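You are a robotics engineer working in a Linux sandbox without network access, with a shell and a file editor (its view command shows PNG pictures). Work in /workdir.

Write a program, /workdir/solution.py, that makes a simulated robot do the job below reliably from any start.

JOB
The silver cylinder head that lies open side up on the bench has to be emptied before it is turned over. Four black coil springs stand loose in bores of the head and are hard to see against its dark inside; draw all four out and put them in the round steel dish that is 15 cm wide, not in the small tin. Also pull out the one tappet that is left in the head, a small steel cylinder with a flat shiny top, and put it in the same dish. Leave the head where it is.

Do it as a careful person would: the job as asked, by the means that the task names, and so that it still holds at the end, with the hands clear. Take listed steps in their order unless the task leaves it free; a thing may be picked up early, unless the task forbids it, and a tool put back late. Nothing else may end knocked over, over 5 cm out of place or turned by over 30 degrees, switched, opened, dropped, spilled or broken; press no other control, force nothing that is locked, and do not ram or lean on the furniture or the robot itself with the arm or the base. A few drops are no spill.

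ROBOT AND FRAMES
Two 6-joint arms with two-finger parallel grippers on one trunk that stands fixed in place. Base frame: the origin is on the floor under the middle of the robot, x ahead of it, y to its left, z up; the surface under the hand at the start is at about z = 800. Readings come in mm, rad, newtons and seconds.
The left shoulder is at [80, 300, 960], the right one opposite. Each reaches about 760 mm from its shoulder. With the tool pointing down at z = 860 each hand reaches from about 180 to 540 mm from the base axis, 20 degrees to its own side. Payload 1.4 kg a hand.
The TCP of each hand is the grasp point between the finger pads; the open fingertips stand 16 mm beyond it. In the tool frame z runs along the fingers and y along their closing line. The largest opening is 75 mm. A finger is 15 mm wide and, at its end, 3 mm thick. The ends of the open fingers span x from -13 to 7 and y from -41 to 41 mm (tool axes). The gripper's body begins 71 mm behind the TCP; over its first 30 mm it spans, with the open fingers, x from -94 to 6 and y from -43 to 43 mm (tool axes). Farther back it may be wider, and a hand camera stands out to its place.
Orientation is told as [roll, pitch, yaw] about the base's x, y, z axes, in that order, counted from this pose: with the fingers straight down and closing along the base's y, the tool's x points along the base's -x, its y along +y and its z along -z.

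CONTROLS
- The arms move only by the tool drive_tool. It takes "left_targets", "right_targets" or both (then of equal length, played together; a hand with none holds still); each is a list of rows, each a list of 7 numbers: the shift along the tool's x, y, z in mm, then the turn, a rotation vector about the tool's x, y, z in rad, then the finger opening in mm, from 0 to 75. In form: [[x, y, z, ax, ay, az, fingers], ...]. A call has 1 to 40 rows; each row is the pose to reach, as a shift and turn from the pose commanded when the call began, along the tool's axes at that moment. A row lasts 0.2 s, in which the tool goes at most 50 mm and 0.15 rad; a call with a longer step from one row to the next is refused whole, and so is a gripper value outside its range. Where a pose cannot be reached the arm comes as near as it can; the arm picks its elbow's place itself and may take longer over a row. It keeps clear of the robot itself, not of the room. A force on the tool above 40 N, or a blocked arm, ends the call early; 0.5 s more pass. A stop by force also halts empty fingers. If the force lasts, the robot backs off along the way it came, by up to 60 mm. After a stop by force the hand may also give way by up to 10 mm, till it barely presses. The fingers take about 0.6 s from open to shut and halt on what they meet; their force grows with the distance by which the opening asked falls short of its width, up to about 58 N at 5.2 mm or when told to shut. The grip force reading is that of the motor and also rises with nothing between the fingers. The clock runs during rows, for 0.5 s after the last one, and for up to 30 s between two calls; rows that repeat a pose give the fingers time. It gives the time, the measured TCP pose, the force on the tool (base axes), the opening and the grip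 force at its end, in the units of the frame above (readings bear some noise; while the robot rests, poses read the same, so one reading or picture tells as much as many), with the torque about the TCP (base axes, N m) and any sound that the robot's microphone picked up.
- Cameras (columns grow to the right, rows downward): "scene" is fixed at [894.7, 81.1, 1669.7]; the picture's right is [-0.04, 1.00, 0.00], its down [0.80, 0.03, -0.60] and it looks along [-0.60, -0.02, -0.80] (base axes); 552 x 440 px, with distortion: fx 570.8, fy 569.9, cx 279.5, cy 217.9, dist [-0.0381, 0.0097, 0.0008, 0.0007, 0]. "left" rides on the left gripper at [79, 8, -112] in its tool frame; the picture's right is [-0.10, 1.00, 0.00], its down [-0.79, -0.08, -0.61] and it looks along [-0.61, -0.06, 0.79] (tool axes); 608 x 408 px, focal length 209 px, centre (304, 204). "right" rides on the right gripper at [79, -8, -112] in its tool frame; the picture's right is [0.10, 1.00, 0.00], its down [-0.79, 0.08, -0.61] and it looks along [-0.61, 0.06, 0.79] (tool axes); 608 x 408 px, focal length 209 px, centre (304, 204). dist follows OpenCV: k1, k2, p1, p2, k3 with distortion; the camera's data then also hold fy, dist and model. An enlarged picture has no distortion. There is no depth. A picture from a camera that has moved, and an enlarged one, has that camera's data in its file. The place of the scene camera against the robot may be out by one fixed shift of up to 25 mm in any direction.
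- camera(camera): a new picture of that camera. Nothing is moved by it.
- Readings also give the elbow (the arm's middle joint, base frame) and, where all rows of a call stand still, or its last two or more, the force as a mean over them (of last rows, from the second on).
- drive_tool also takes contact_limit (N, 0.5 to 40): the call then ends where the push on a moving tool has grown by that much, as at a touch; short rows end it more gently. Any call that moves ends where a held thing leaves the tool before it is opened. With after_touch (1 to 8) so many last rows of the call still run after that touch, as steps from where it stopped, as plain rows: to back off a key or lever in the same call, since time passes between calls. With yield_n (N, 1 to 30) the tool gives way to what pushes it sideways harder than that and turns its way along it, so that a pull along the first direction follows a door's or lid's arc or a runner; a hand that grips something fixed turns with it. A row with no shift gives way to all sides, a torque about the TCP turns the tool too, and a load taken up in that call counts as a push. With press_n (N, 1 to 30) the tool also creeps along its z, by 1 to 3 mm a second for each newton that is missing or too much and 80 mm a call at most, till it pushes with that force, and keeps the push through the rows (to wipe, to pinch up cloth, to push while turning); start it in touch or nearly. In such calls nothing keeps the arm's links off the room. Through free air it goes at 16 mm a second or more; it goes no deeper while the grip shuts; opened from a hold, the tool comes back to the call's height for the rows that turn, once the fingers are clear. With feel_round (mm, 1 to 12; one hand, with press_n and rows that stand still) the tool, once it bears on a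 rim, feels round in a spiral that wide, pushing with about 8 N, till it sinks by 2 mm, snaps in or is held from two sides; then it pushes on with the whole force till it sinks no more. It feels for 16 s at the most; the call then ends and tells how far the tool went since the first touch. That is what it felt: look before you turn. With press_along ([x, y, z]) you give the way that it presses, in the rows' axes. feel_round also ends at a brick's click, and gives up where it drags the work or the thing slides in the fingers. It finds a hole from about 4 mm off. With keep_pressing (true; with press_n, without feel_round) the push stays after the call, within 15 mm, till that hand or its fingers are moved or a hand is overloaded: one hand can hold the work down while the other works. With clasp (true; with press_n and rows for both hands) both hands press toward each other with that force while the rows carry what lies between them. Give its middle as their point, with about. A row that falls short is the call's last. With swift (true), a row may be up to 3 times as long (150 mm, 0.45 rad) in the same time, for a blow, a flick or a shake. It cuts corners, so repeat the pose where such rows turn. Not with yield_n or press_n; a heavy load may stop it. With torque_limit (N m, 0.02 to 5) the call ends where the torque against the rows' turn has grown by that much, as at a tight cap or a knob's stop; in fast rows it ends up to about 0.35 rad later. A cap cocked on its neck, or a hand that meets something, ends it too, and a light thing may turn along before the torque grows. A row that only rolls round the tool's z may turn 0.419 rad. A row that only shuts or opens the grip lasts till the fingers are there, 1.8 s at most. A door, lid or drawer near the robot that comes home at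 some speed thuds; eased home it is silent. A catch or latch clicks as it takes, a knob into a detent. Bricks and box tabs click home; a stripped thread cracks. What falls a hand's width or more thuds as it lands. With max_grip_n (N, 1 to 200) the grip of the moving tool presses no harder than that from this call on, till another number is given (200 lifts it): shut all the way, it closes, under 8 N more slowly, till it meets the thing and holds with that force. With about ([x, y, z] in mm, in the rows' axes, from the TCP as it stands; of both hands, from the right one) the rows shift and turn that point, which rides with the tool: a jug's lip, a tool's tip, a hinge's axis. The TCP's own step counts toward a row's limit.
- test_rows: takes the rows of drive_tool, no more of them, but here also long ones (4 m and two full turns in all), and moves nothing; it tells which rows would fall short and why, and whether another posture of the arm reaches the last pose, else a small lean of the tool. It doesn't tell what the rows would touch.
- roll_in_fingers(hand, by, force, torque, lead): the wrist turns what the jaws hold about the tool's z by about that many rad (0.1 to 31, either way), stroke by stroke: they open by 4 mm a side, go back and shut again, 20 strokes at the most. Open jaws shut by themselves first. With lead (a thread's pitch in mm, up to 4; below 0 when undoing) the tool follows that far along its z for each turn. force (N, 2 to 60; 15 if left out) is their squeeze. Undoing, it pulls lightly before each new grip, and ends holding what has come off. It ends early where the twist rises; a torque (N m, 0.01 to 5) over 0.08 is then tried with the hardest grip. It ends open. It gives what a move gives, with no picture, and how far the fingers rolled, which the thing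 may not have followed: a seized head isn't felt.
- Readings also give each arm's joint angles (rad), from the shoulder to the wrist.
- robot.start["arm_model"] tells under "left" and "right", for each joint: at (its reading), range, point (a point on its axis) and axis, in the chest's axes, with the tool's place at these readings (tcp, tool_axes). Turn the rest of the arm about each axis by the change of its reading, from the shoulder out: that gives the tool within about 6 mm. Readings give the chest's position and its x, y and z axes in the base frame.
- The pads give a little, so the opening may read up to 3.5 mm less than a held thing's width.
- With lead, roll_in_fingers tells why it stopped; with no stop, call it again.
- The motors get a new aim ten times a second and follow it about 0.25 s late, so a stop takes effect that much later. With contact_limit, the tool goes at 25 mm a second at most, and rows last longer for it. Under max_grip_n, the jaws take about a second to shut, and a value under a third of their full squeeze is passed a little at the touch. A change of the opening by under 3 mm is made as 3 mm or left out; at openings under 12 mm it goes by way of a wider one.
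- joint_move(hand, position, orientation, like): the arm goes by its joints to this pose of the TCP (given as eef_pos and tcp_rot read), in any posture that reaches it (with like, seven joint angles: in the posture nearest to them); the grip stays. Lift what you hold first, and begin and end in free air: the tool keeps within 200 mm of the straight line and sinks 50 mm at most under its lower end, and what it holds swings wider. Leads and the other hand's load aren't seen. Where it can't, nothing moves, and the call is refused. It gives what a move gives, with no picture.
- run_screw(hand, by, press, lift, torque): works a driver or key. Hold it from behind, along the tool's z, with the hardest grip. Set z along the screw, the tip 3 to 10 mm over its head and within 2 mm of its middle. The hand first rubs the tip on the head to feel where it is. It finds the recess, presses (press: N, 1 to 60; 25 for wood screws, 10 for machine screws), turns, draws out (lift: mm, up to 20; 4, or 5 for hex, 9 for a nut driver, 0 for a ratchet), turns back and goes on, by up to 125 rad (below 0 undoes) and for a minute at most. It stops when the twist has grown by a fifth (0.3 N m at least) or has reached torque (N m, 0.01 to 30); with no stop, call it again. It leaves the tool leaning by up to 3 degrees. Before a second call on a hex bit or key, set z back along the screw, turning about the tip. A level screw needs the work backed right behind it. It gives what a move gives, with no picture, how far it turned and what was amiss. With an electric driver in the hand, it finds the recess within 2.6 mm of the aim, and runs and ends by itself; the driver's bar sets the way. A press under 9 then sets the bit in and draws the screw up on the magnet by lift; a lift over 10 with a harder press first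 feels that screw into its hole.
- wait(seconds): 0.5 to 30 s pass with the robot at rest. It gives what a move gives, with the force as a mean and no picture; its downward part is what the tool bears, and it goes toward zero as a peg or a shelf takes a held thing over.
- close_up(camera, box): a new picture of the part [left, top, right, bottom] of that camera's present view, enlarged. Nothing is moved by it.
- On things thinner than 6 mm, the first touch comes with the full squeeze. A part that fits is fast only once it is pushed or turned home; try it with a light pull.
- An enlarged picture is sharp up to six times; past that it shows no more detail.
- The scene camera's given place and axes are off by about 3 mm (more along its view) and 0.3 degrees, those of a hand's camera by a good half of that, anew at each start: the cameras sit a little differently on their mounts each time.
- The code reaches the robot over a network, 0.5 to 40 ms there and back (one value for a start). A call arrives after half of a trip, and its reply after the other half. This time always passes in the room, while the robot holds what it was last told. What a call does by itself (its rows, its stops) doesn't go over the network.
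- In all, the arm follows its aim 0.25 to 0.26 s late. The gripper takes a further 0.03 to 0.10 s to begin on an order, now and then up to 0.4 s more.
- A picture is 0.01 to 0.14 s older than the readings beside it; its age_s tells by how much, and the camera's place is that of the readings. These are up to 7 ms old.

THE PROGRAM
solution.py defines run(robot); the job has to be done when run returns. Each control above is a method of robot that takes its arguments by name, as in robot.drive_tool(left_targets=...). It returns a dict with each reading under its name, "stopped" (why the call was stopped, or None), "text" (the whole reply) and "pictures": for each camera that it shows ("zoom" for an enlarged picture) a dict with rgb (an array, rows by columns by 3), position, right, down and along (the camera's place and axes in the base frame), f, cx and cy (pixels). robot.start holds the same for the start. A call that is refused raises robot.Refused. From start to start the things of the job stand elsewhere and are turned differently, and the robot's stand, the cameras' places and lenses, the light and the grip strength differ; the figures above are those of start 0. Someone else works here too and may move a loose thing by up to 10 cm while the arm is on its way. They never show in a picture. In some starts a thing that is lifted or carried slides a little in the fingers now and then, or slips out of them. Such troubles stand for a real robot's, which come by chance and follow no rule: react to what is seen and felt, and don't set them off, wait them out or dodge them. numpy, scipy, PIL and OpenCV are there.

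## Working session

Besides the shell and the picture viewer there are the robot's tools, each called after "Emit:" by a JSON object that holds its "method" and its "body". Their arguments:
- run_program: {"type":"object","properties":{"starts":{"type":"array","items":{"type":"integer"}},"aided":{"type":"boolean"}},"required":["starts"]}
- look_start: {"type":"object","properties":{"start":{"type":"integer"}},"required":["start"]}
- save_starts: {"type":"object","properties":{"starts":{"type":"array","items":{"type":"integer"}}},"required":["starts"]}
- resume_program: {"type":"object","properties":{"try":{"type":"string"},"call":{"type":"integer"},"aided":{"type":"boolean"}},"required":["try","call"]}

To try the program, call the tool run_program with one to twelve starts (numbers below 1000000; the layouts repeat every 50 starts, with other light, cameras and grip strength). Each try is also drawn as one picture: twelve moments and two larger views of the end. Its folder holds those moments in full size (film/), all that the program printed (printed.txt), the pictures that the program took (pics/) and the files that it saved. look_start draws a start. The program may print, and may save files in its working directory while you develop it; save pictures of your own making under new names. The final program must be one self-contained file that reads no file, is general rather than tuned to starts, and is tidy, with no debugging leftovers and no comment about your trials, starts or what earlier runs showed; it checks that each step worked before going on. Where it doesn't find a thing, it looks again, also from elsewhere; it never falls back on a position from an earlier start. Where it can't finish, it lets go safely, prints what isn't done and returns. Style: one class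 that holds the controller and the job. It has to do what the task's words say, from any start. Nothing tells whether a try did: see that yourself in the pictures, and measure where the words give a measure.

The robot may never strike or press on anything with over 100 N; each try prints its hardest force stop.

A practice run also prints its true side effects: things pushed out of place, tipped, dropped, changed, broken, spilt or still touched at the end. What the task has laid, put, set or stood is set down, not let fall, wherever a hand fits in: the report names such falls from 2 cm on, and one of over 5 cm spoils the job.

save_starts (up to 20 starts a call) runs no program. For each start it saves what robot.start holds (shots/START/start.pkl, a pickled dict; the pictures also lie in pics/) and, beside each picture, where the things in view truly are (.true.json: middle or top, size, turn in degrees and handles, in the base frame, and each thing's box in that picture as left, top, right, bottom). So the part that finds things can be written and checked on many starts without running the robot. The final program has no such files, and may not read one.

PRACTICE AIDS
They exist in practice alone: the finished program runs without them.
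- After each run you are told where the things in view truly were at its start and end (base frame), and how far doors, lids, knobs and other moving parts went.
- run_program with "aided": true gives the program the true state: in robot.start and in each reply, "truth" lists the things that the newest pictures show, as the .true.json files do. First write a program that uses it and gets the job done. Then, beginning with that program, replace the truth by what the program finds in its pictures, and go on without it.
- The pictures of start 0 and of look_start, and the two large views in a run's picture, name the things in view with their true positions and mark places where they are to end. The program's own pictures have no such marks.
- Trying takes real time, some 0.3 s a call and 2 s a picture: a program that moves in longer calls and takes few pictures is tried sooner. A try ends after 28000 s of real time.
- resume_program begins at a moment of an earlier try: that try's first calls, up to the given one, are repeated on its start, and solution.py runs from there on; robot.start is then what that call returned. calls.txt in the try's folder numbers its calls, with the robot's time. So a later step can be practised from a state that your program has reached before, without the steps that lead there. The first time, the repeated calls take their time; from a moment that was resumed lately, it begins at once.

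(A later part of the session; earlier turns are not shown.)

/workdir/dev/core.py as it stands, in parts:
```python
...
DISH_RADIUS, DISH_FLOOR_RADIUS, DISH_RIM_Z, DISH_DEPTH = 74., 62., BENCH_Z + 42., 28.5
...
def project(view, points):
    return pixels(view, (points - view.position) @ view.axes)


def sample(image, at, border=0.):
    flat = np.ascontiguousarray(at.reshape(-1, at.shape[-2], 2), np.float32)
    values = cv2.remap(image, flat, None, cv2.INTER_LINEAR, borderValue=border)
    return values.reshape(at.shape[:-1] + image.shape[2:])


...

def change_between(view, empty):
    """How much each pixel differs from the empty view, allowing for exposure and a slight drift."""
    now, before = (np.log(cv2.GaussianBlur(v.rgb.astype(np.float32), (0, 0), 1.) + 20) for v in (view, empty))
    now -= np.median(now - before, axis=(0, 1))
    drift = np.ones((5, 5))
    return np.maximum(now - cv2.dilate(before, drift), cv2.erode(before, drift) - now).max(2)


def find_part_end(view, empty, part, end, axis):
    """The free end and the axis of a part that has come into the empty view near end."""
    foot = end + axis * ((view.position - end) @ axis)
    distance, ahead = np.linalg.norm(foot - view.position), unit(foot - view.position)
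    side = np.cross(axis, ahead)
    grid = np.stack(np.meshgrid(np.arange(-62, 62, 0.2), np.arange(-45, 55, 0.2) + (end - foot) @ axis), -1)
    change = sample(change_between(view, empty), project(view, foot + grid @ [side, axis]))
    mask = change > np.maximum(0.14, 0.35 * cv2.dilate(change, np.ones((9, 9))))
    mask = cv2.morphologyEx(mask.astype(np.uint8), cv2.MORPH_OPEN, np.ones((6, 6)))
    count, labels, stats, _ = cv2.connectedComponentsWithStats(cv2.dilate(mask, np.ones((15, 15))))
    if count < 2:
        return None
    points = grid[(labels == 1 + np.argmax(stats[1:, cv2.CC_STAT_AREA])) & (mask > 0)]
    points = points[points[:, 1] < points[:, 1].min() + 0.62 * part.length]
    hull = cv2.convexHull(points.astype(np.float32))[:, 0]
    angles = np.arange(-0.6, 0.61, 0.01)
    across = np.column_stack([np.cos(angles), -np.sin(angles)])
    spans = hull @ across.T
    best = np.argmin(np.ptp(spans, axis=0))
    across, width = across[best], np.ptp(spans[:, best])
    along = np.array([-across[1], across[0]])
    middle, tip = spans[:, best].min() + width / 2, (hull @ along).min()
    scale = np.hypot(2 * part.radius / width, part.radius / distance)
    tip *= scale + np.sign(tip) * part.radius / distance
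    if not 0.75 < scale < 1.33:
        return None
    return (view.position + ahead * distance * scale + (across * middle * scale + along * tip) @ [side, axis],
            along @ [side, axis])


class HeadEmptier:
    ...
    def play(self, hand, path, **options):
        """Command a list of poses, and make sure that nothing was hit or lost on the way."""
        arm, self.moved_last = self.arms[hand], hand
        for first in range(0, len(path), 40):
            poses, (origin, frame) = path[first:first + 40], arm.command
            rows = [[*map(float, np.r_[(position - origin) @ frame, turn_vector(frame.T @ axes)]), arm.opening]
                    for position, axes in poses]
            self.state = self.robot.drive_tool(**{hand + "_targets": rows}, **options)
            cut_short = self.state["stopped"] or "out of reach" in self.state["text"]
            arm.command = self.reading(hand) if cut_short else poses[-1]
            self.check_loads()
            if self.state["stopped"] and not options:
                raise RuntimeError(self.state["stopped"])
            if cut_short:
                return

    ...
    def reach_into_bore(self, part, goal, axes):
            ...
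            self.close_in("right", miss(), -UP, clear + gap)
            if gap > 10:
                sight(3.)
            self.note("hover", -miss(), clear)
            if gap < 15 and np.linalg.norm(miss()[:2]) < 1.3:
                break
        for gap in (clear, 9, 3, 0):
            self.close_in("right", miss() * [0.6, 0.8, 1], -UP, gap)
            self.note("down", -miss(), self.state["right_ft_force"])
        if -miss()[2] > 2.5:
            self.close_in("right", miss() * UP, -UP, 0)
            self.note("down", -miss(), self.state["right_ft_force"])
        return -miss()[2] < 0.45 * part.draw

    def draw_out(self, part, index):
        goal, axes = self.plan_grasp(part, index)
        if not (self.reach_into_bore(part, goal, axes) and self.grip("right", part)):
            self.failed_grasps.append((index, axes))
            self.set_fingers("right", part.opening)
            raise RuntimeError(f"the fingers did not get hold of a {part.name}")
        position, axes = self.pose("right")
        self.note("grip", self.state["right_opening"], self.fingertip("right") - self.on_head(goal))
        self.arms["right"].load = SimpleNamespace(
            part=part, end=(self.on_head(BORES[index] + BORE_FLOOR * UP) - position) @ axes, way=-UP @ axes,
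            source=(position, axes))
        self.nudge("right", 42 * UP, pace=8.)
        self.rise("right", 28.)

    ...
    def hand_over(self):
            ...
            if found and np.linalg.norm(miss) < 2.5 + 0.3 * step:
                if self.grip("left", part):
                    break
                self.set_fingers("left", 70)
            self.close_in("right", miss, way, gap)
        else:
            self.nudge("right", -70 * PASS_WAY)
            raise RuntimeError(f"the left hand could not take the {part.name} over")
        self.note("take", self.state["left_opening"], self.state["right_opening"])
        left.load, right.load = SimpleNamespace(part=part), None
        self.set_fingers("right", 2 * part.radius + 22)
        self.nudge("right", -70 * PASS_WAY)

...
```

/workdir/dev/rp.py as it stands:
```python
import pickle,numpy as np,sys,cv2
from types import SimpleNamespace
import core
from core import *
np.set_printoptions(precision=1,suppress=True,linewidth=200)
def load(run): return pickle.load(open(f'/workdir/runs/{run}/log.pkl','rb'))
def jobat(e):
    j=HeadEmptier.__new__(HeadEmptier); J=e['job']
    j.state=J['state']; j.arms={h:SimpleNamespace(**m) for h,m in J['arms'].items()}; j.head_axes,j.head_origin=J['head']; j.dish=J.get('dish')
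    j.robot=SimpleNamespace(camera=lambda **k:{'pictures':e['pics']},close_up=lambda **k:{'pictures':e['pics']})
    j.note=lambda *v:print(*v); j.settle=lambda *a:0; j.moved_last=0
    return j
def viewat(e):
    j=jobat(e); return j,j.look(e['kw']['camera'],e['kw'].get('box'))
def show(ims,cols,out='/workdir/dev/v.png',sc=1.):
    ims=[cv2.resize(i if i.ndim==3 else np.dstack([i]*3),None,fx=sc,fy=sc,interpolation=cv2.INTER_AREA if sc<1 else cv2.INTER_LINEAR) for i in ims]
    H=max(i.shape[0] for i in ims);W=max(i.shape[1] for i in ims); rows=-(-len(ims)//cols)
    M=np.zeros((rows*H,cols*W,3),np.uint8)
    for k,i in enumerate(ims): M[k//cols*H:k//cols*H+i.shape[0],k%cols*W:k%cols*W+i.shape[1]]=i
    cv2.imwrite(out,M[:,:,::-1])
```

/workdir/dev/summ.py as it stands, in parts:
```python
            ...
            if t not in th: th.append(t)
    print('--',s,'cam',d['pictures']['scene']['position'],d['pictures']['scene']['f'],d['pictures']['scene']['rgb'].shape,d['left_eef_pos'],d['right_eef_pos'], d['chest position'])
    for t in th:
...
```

```bash
cd /workdir/dev; cat > v58.py <<'E'
from rp import *
L=load('016_start58')
es=[e for e in L if 172<=e['n']<=232 and e['pics']]
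print([e['n'] for e in es])
ims=[]
for e in es:
    im=list(e['pics'].values())[0]['rgb'].copy(); cv2.putText(im,str(e['n']),(5,25),0,0.9,(255,0,0),2); ims.append(im)
show(ims,4,sc=0.55)
for e in L:
    if 170<=e['n']<=222 and e['call']=='drive_tool':
        r=e['reply']; print(e['n'],[k for k in e['kw']],r['right_eef_pos'],r['right_tcp_rot'],r['right_opening'],r['left_opening'],r['right_ft_force'],r['left_eef_pos'])
E
python3 v58.py
```

```text
[178, 181, 184, 187, 190, 193, 196, 199, 203, 206, 209, 213, 219, 225, 228, 231]
170 ['right_targets'] [531.6, -199.7, 939.0] [0.009, -0.417, 0.363] 30.6 34.8 [2.7, 1.6, 0.4] [458.0, 202.8, 966.2]
171 ['right_targets'] [531.6, -199.5, 939.0] [0.011, -0.417, 0.363] 23.1 34.8 [2.5, 1.1, 1.5] [458.0, 202.7, 966.2]
172 ['right_targets'] [531.4, -199.8, 984.3] [0.008, -0.427, 0.364] 23.1 34.8 [-7.5, -1.4, -3.3] [458.0, 202.7, 966.2]
173 ['right_targets'] [530.8, -200.3, 1011.3] [0.011, -0.424, 0.363] 23.1 34.8 [-6.1, -0.5, -3.4] [458.0, 202.7, 966.2]
174 ['right_targets'] [464.5, -133.3, 1121.6] [1.183, 0.662, -0.45] 23.1 34.8 [3.9, -1.4, -1.0] [458.1, 202.6, 966.1]
175 ['left_targets'] [464.4, -133.5, 1121.6] [1.184, 0.663, -0.451] 23.1 69.9 [4.5, -0.4, 0.3] [518.3, 9.7, 1151.7]
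176 ['left_targets'] [464.4, -133.6, 1121.6] [1.184, 0.663, -0.451] 23.1 69.9 [3.0, -0.9, 0.9] [493.6, 10.4, 1168.9]
179 ['right_targets'] [487.6, -60.6, 1159.6] [1.199, 0.684, -0.435] 23.1 69.9 [-9.0, -0.5, -4.1] [493.5, 10.4, 1168.8]
182 ['right_targets'] [484.9, -46.1, 1177.0] [1.162, 0.7, -0.478] 23.1 69.9 [1.5, -1.9, -3.6] [493.8, 12.3, 1172.0]
185 ['right_targets'] [462.1, -25.8, 1202.1] [1.183, 0.689, -0.443] 23.1 69.9 [4.5, 0.6, 1.0] [492.5, 12.5, 1174.7]
188 ['right_targets'] [463.2, -26.2, 1202.4] [1.187, 0.686, -0.443] 23.1 69.9 [-5.1, -0.5, -3.2] [492.4, 12.4, 1174.6]
191 ['right_targets'] [470.2, -24.5, 1194.3] [1.185, 0.688, -0.443] 22.8 69.9 [-5.4, -0.7, -3.7] [492.3, 12.3, 1174.6]
194 ['right_targets'] [485.3, -27.7, 1214.0] [1.197, 0.677, -0.437] 22.8 69.9 [-7.3, -0.4, -5.8] [492.1, 12.1, 1174.5]
197 ['right_targets'] [495.8, -31.6, 1217.7] [1.195, 0.677, -0.438] 22.8 69.9 [-5.8, 0.2, -3.9] [492.0, 12.0, 1174.5]
200 ['right_targets'] [515.8, -34.3, 1232.9] [1.18, 0.693, -0.449] 22.5 69.9 [3.0, 1.3, 2.0] [491.8, 11.8, 1174.2]
204 ['right_targets'] [514.9, -35.7, 1239.2] [1.199, 0.675, -0.438] 22.5 69.9 [-3.4, -0.2, -2.2] [491.6, 11.6, 1174.2]
207 ['right_targets'] [515.0, -35.8, 1239.3] [1.199, 0.675, -0.438] 22.5 69.9 [-3.6, -0.3, -1.9] [491.5, 11.5, 1174.1]
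210 ['right_targets'] [513.7, -36.2, 1243.3] [1.213, 0.67, -0.426] 22.5 69.9 [-2.8, -0.8, -1.6] [491.4, 11.5, 1174.1]
214 ['left_targets'] [512.8, -36.9, 1245.6] [1.216, 0.666, -0.424] 22.5 0.0 [-3.2, -1.3, -0.2] [490.6, 10.6, 1173.8]
215 ['left_targets'] [512.8, -37.0, 1245.6] [1.216, 0.666, -0.424] 22.5 69.9 [-2.1, -1.5, 0.2] [491.2, 10.4, 1171.7]
216 ['right_targets'] [516.4, -35.3, 1236.7] [1.199, 0.686, -0.435] 22.5 69.9 [2.1, 1.2, -0.7] [491.2, 10.4, 1171.7]
220 ['right_targets'] [517.1, -36.2, 1234.2] [1.189, 0.696, -0.441] 22.5 69.9 [2.4, 1.3, -0.6] [491.1, 10.4, 1171.7]
221 ['right_targets'] [516.6, -60.2, 1240.3] [1.211, 0.679, -0.435] 22.5 69.9 [-2.5, 0.2, -1.2] [491.1, 10.4, 1171.7]
222 ['right_targets'] [478.0, -141.3, 1186.6] [1.183, 0.676, -0.452] 22.5 69.9 [6.4, -1.5, 2.6] [491.0, 10.4, 1171.7]
```

View /workdir/dev/v.png

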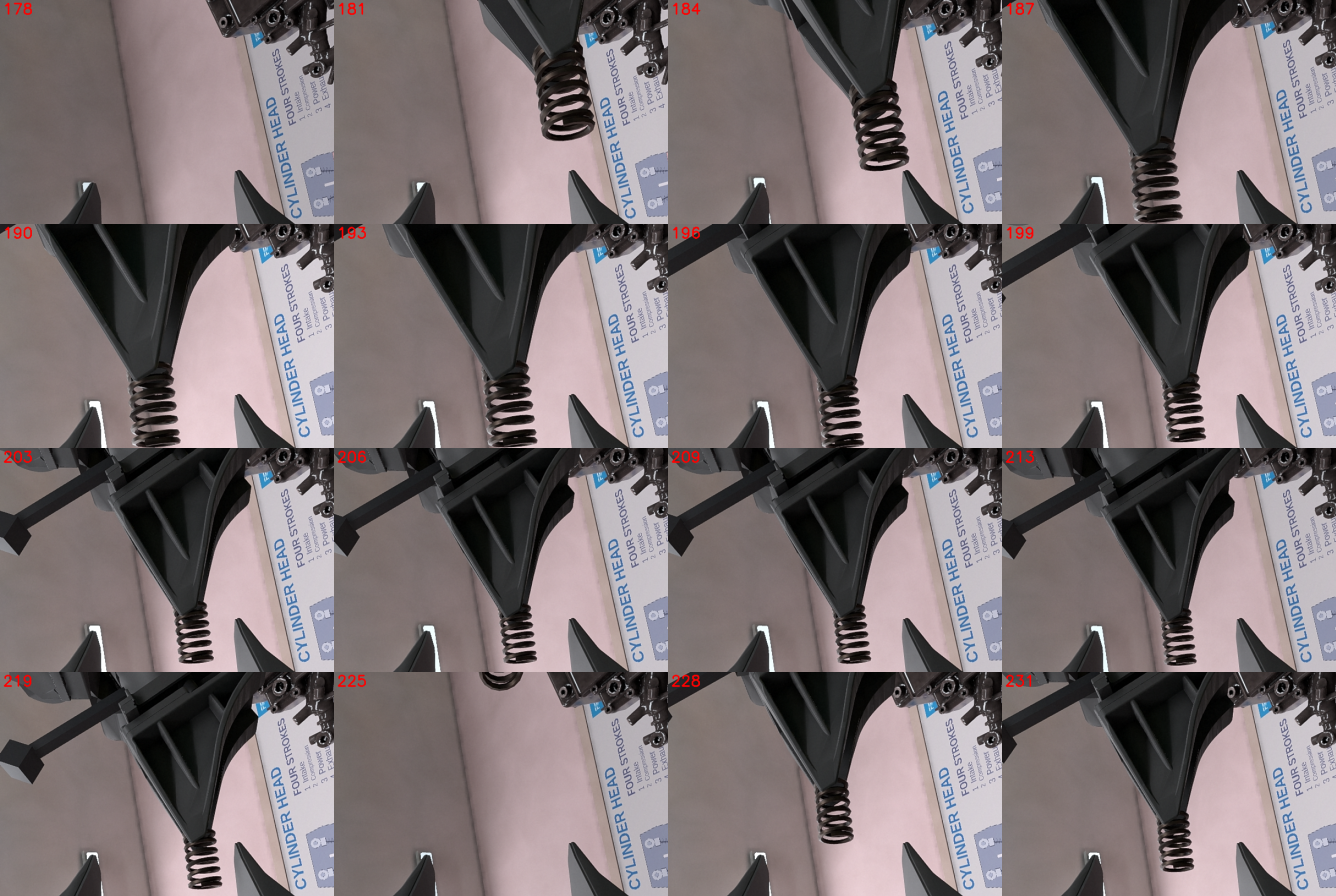

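```bash
cd /workdir/dev; cat > v58.py <<'E'
from rp import *
import core
L=load('016_start58')
es={e['n']:e for e in L if e['pics']}
j0,empty=viewat(es[178])
ims=[]
for n in (181,187,190,193,196,199,203,209):
    j,v=viewat(es[n]); ch=change_between(v,empty)
    ims.append(np.clip(ch*400,0,255).astype(np.uint8))
show(ims,4,sc=0.55)
E
python3 v58.py
```

```text
(no output)
```

View /workdir/dev/v.png

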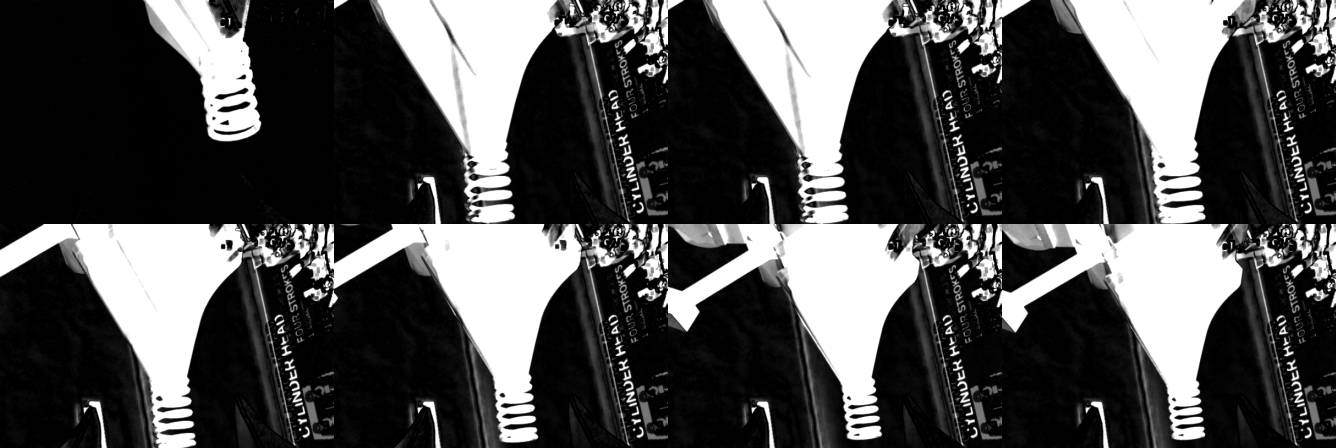

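```bash
cd /workdir/dev; python3 - <<'E'
s=open('core.py').read()
old=s[s.index('def change_between'):s.index('def find_part_end')]
new='''def rays(view, at):
    return np.concatenate([(at - view.centre) / view.f, np.ones_like(at[..., :1])], -1) @ view.axes.T


def change_between(view, empty):
    """How much each pixel differs from the empty view, allowing for exposure and for a drift of the camera."""
    now, before = (np.log(cv2.GaussianBlur(v.rgb.astype(np.float32), (0, 0), 1.) + 20) for v in (view, empty))
    now -= np.median(now - before, axis=(0, 1))
    room = view.position + 1200 * rays(view, np.stack(np.meshgrid(*map(np.arange, view.size)), -1).astype(float))
    drifted, near = sample(before, np.clip(project(empty, room), 0, empty.size - 1)), np.ones((5, 5))
    return np.min([np.maximum(now - cv2.dilate(image, near), cv2.erode(image, near) - now).max(2)
                   for image in (before, drifted)], 0)


'''
s=s.replace(old,new)
open('core.py','w').write(s)
E
python3 v58.py; grep offer ../runs/016_start58/notes.txt | head -12
```

```text
44 t=86.1 offer [-31.1   1.8  10. ] [-0.35 -0.01 -0.94] [-30.4 -20.   31.6]
47 t=89.3 offer [-2.7  7.4 -2.4] [-0.35 -0.   -0.94] [-21.5  -2.5  21.1]
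50 t=92.1 offer [ 0.3  2.5 -1.1] [-0.34 -0.02 -0.94] [  2.2   3.  -12.4]
53 t=94.3 offer [-0.06 -0.85 -1.08] [-0.34 -0.02 -0.94] [  2.3   4.9 -12.2]
56 t=96.6 offer [0.69 0.16 0.04] [-0.34 -0.01 -0.94] [ 3.6  3.6 -0.1]
59 t=98.4 offer [-0.66  0.11  0.  ] [-0.34 -0.01 -0.94] [3.8 2.2 1.7]
62 t=100.2 offer [ 0.02 -0.77  0.3 ] [-0.34 -0.01 -0.94] [4.  1.4 1.8]
65 t=102.0 offer [0.24 0.19 0.02] [-0.34 -0.01 -0.94] [4.  1.7 1.7]
68 t=103.8 offer [ 0.13 -0.07  0.19] [-0.35 -0.01 -0.94] [4.  0.8 1.4]
120 t=185.9 offer [-31.   -1.2   9.8] [-0.39 -0.02 -0.92] [-31.  -23.4  31.3]
123 t=189.1 offer [-2.3  6.3 -2.4] [-0.39 -0.02 -0.92] [-13.9  -2.9  12.7]
126 t=191.3 offer [-0.13  1.06 -0.18] [-0.37 -0.02 -0.93] [-4.9  2.3 -3.6]
```

View /workdir/dev/v.png

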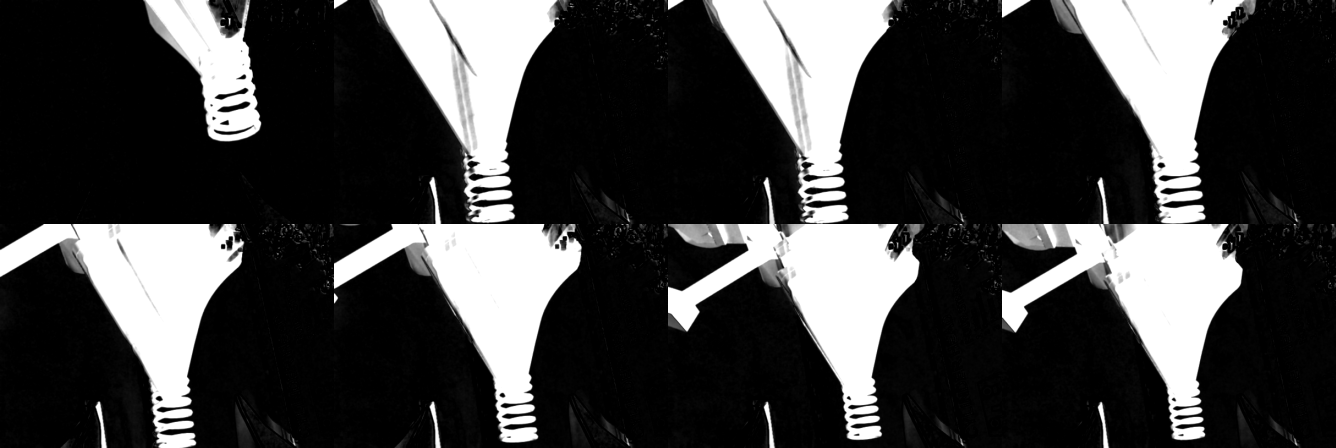

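View /workdir/runs/016_start51/film.png

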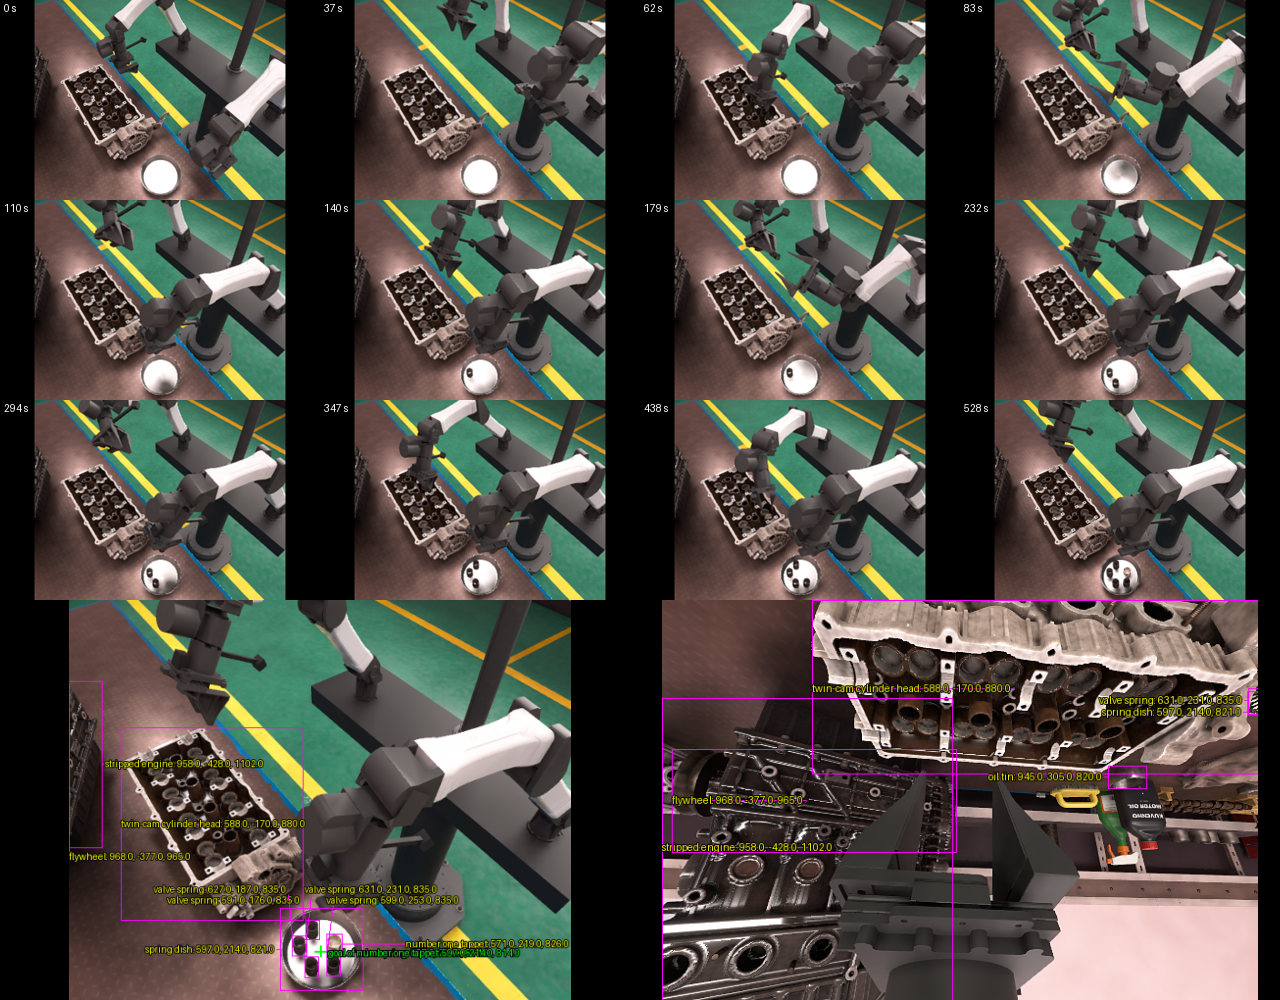

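```bash
cd /workdir; grep -v settle runs/014_start56/notes.txt | grep -n -B8 -A6 -i "slipped" | cut -c1-220 | head -60; sed -n 1,12p runs/014_start56/calls.txt | cut -c1-200
```

```text
40-69 t=126.9 down [ 0.8 -1.1 16.7] [0.4 1.7 1.2]
41-70 t=127.8 down [-0.5 -1.5  5. ] [5.5 3.3 0.4]
42-71 t=128.5 down [-1.   0.   4.9] [-3.6 -1.4 -0.4]
43-72 t=129.2 down [1.3 0.7 3.3] [8.1 3.5 1.2]
44-73 t=129.9 down [ 0.89  0.36 -0.89] [3.1 3.4 1.5]
45-74 t=131.0 grip 22.00 [ 1.16  0.09 -1.  ]
46-75 STOP stopped in row 7 (right hand): the held thing left the tool; the commanded pose is now the measured one
47-75 TEXT stopped in row 7 (right hand): the held thing left the tool; the commanded pose is now the measured one
48:75 t=133.6 TROUBLE a spring slipped out of the right hand
1 1.6 s drive_tool
2 9.1 s drive_tool
3 9.1 s close_up
4 10.7 s drive_tool
5 18.4 s drive_tool
6 18.4 s close_up
7 26.2 s drive_tool
8 26.2 s camera
9 34.1 s drive_tool
10 34.1 s camera
11 41.5 s drive_tool
12 41.5 s camera
```

```bash
cd /workdir/dev; cat > vd.py <<'E'
from rp import *
import glob
ims=[]
for run in sys.argv[1:]:
    L=load(run)
    es=[e for e in L if e['pics'] and e['call']=='close_up' and e['kw']['camera']=='left' and list(e['kw']['box']) not in ([184,50,424,211],[204,140,404,274])]
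    for e in [es[k] for k in (0,1,5,8,9)]:
        im=e['pics']['zoom']['rgb'].copy(); cv2.putText(im,run[-3:]+' '+str(e['n']),(5,25),0,0.9,(255,0,0),2); ims.append(im)
show(ims,5,sc=0.5)
E
python3 vd.py 016_start51 016_start55 016_start100 015_start62 015_start65 014_start73
```

```text
(no output)
```

View /workdir/dev/v.png

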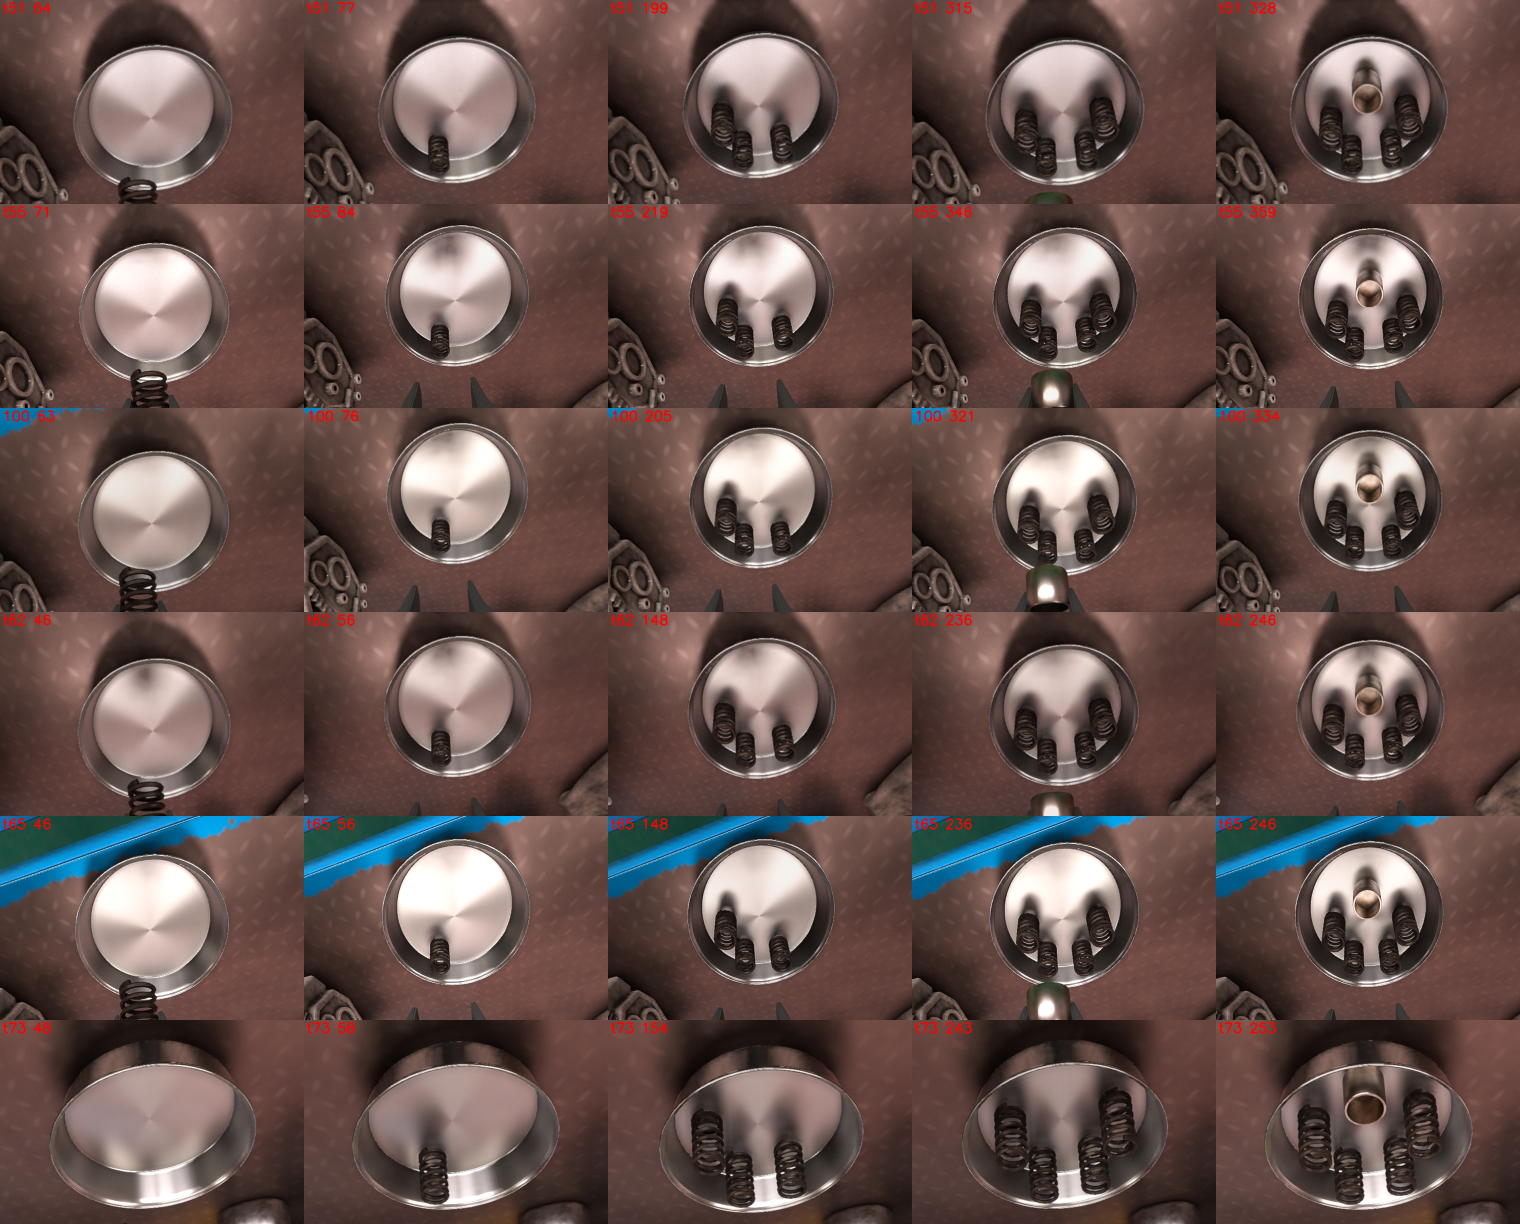

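```bash
cd /workdir/dev; cat > tc.py <<'E'
from rp import *
import glob,os
def covered(view, dish, ret=False):
    plan = np.stack(np.meshgrid(*[np.arange(-60, 60, 0.5)] * 2, [-DISH_DEPTH]), -1)[:, :, 0]
    sight = plan + (view.position - dish - plan) * DISH_DEPTH / (view.position[2] - dish[2] + DISH_DEPTH)
    shown = (np.hypot(*plan[..., :2].T).T < DISH_FLOOR_RADIUS - 7) & (np.linalg.norm(sight, axis=2) < DISH_RADIUS - 7)
    floor = np.log(sample(view.grey, project(view, dish + plan)) + 20)
    sharp = np.abs(cv2.GaussianBlur(floor, (0, 0), 1) - cv2.GaussianBlur(floor, (0, 0), 3)) > 0.05
    m = cv2.morphologyEx((sharp & shown).astype(np.uint8), cv2.MORPH_CLOSE, np.ones((13, 13)))
    m = cv2.morphologyEx(m, cv2.MORPH_OPEN, np.ones((7, 7)))
    if ret: return np.dstack([np.exp(floor)-20, np.exp(floor)-20, np.where(m>0,255,np.where(shown,np.exp(floor)-20,0))]).clip(0,255).astype(np.uint8)
    return m.sum() / 4
ims=[]
for f in sorted(glob.glob('/workdir/runs/01[456]_*/log.pkl')):
    run=f.split('/')[-2]; L=load(run)
    es=[e for e in L if e['pics'] and e['call']=='close_up' and e['kw']['camera']=='left' and list(e['kw']['box']) not in ([184,50,424,211],[204,140,404,274])]
    out=[]
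    for e in es:
        j,v=viewat(e); out.append(covered(v,j.dish))
        if run in sys.argv[1:]: ims.append(covered(v,j.dish,True))
    print(run,np.round(out).astype(int), np.round(np.diff(out)[::2]).astype(int))
if ims: show(ims,10,sc=0.6)
E
python3 tc.py 016_start51 014_start73 015_start65 014_start66
```

```text
014_start52 [   0  707  722 1564 1552 2783 2790 3904 3829 5044] [ 707  842 1231 1114 1215]
014_start56 [  0 552] [552]
014_start66 [   0  621  623 1298 1319 2498 2485 2980 3724 4764] [ 621  675 1179  495 1040]
014_start71 [  18  884  873 1534 1532 2744 2762 3926 3842 5050] [ 866  661 1212 1163 1208]
014_start73 [   0  652  649 1599 1402 2634 2858 4186 4225 5279] [ 652  950 1232 1328 1054]
014_start78 [   0  501  498 1076 1106 1947 1919 3045 3058 4390] [ 501  578  841 1126 1332]
015_start50 [  14  758  764 1368 1350 2426 2465 3570 3575 4755] [ 744  605 1076 1106 1180]
015_start51 [   0  651  646 1419 1440 2512 2441 3490] [ 651  773 1072 1049]
015_start53 [   0  756  757 1417 1365 2480 2485 3578 3542 4728] [ 756  660 1115 1093 1186]
015_start54 [   0  676  673 1402 1392 2454 2458 3494 3446 4746] [ 676  729 1062 1036 1300]
015_start55 [   0  705  732 1516 1510 2594 2542 3520 3464 4656] [ 705  784 1085  978 1192]
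015_start56 [   0  448  452  889  816 1856 1826 2820 2853 4300] [ 448  438 1039  994 1447]
015_start57 [  22  573  573 1244 1226 2448 2356 3491 3427 4510] [ 551  671 1221 1135 1082]
015_start58 [   0  700  730 1577] [700 847]
015_start62 [   0  779  776 1595 1623 2813 2839 3963 4009 5018] [ 779  819 1190 1124 1008]
015_start63 [   0  603  597 1181 1185 2183 2242 2932 3156 4439] [ 603  584  998  690 1284]
015_start65 [   0  742  744 1450 1470 2702 2690 3915 3854 5042] [ 742  706 1232 1225 1188]
015_start68 [   0  416  414  856  851 1822 1811 2673 2589 3913] [ 416  441  971  862 1324]
016_start100 [   0  756  757 1416 1412 2564 2546 3706 3650 4824] [ 756  658 1152 1160 1173]
016_start51 [   0  676  678 1460 1438 2478 2468 3544 3513 4878] [ 676  782 1040 1076 1365]
016_start55 [   0  626  625 1435 1429 2510 2521 3346 3342 4532] [ 626  810 1081  825 1190]
016_start58 [   0  872  855 1623] [872 768]
```

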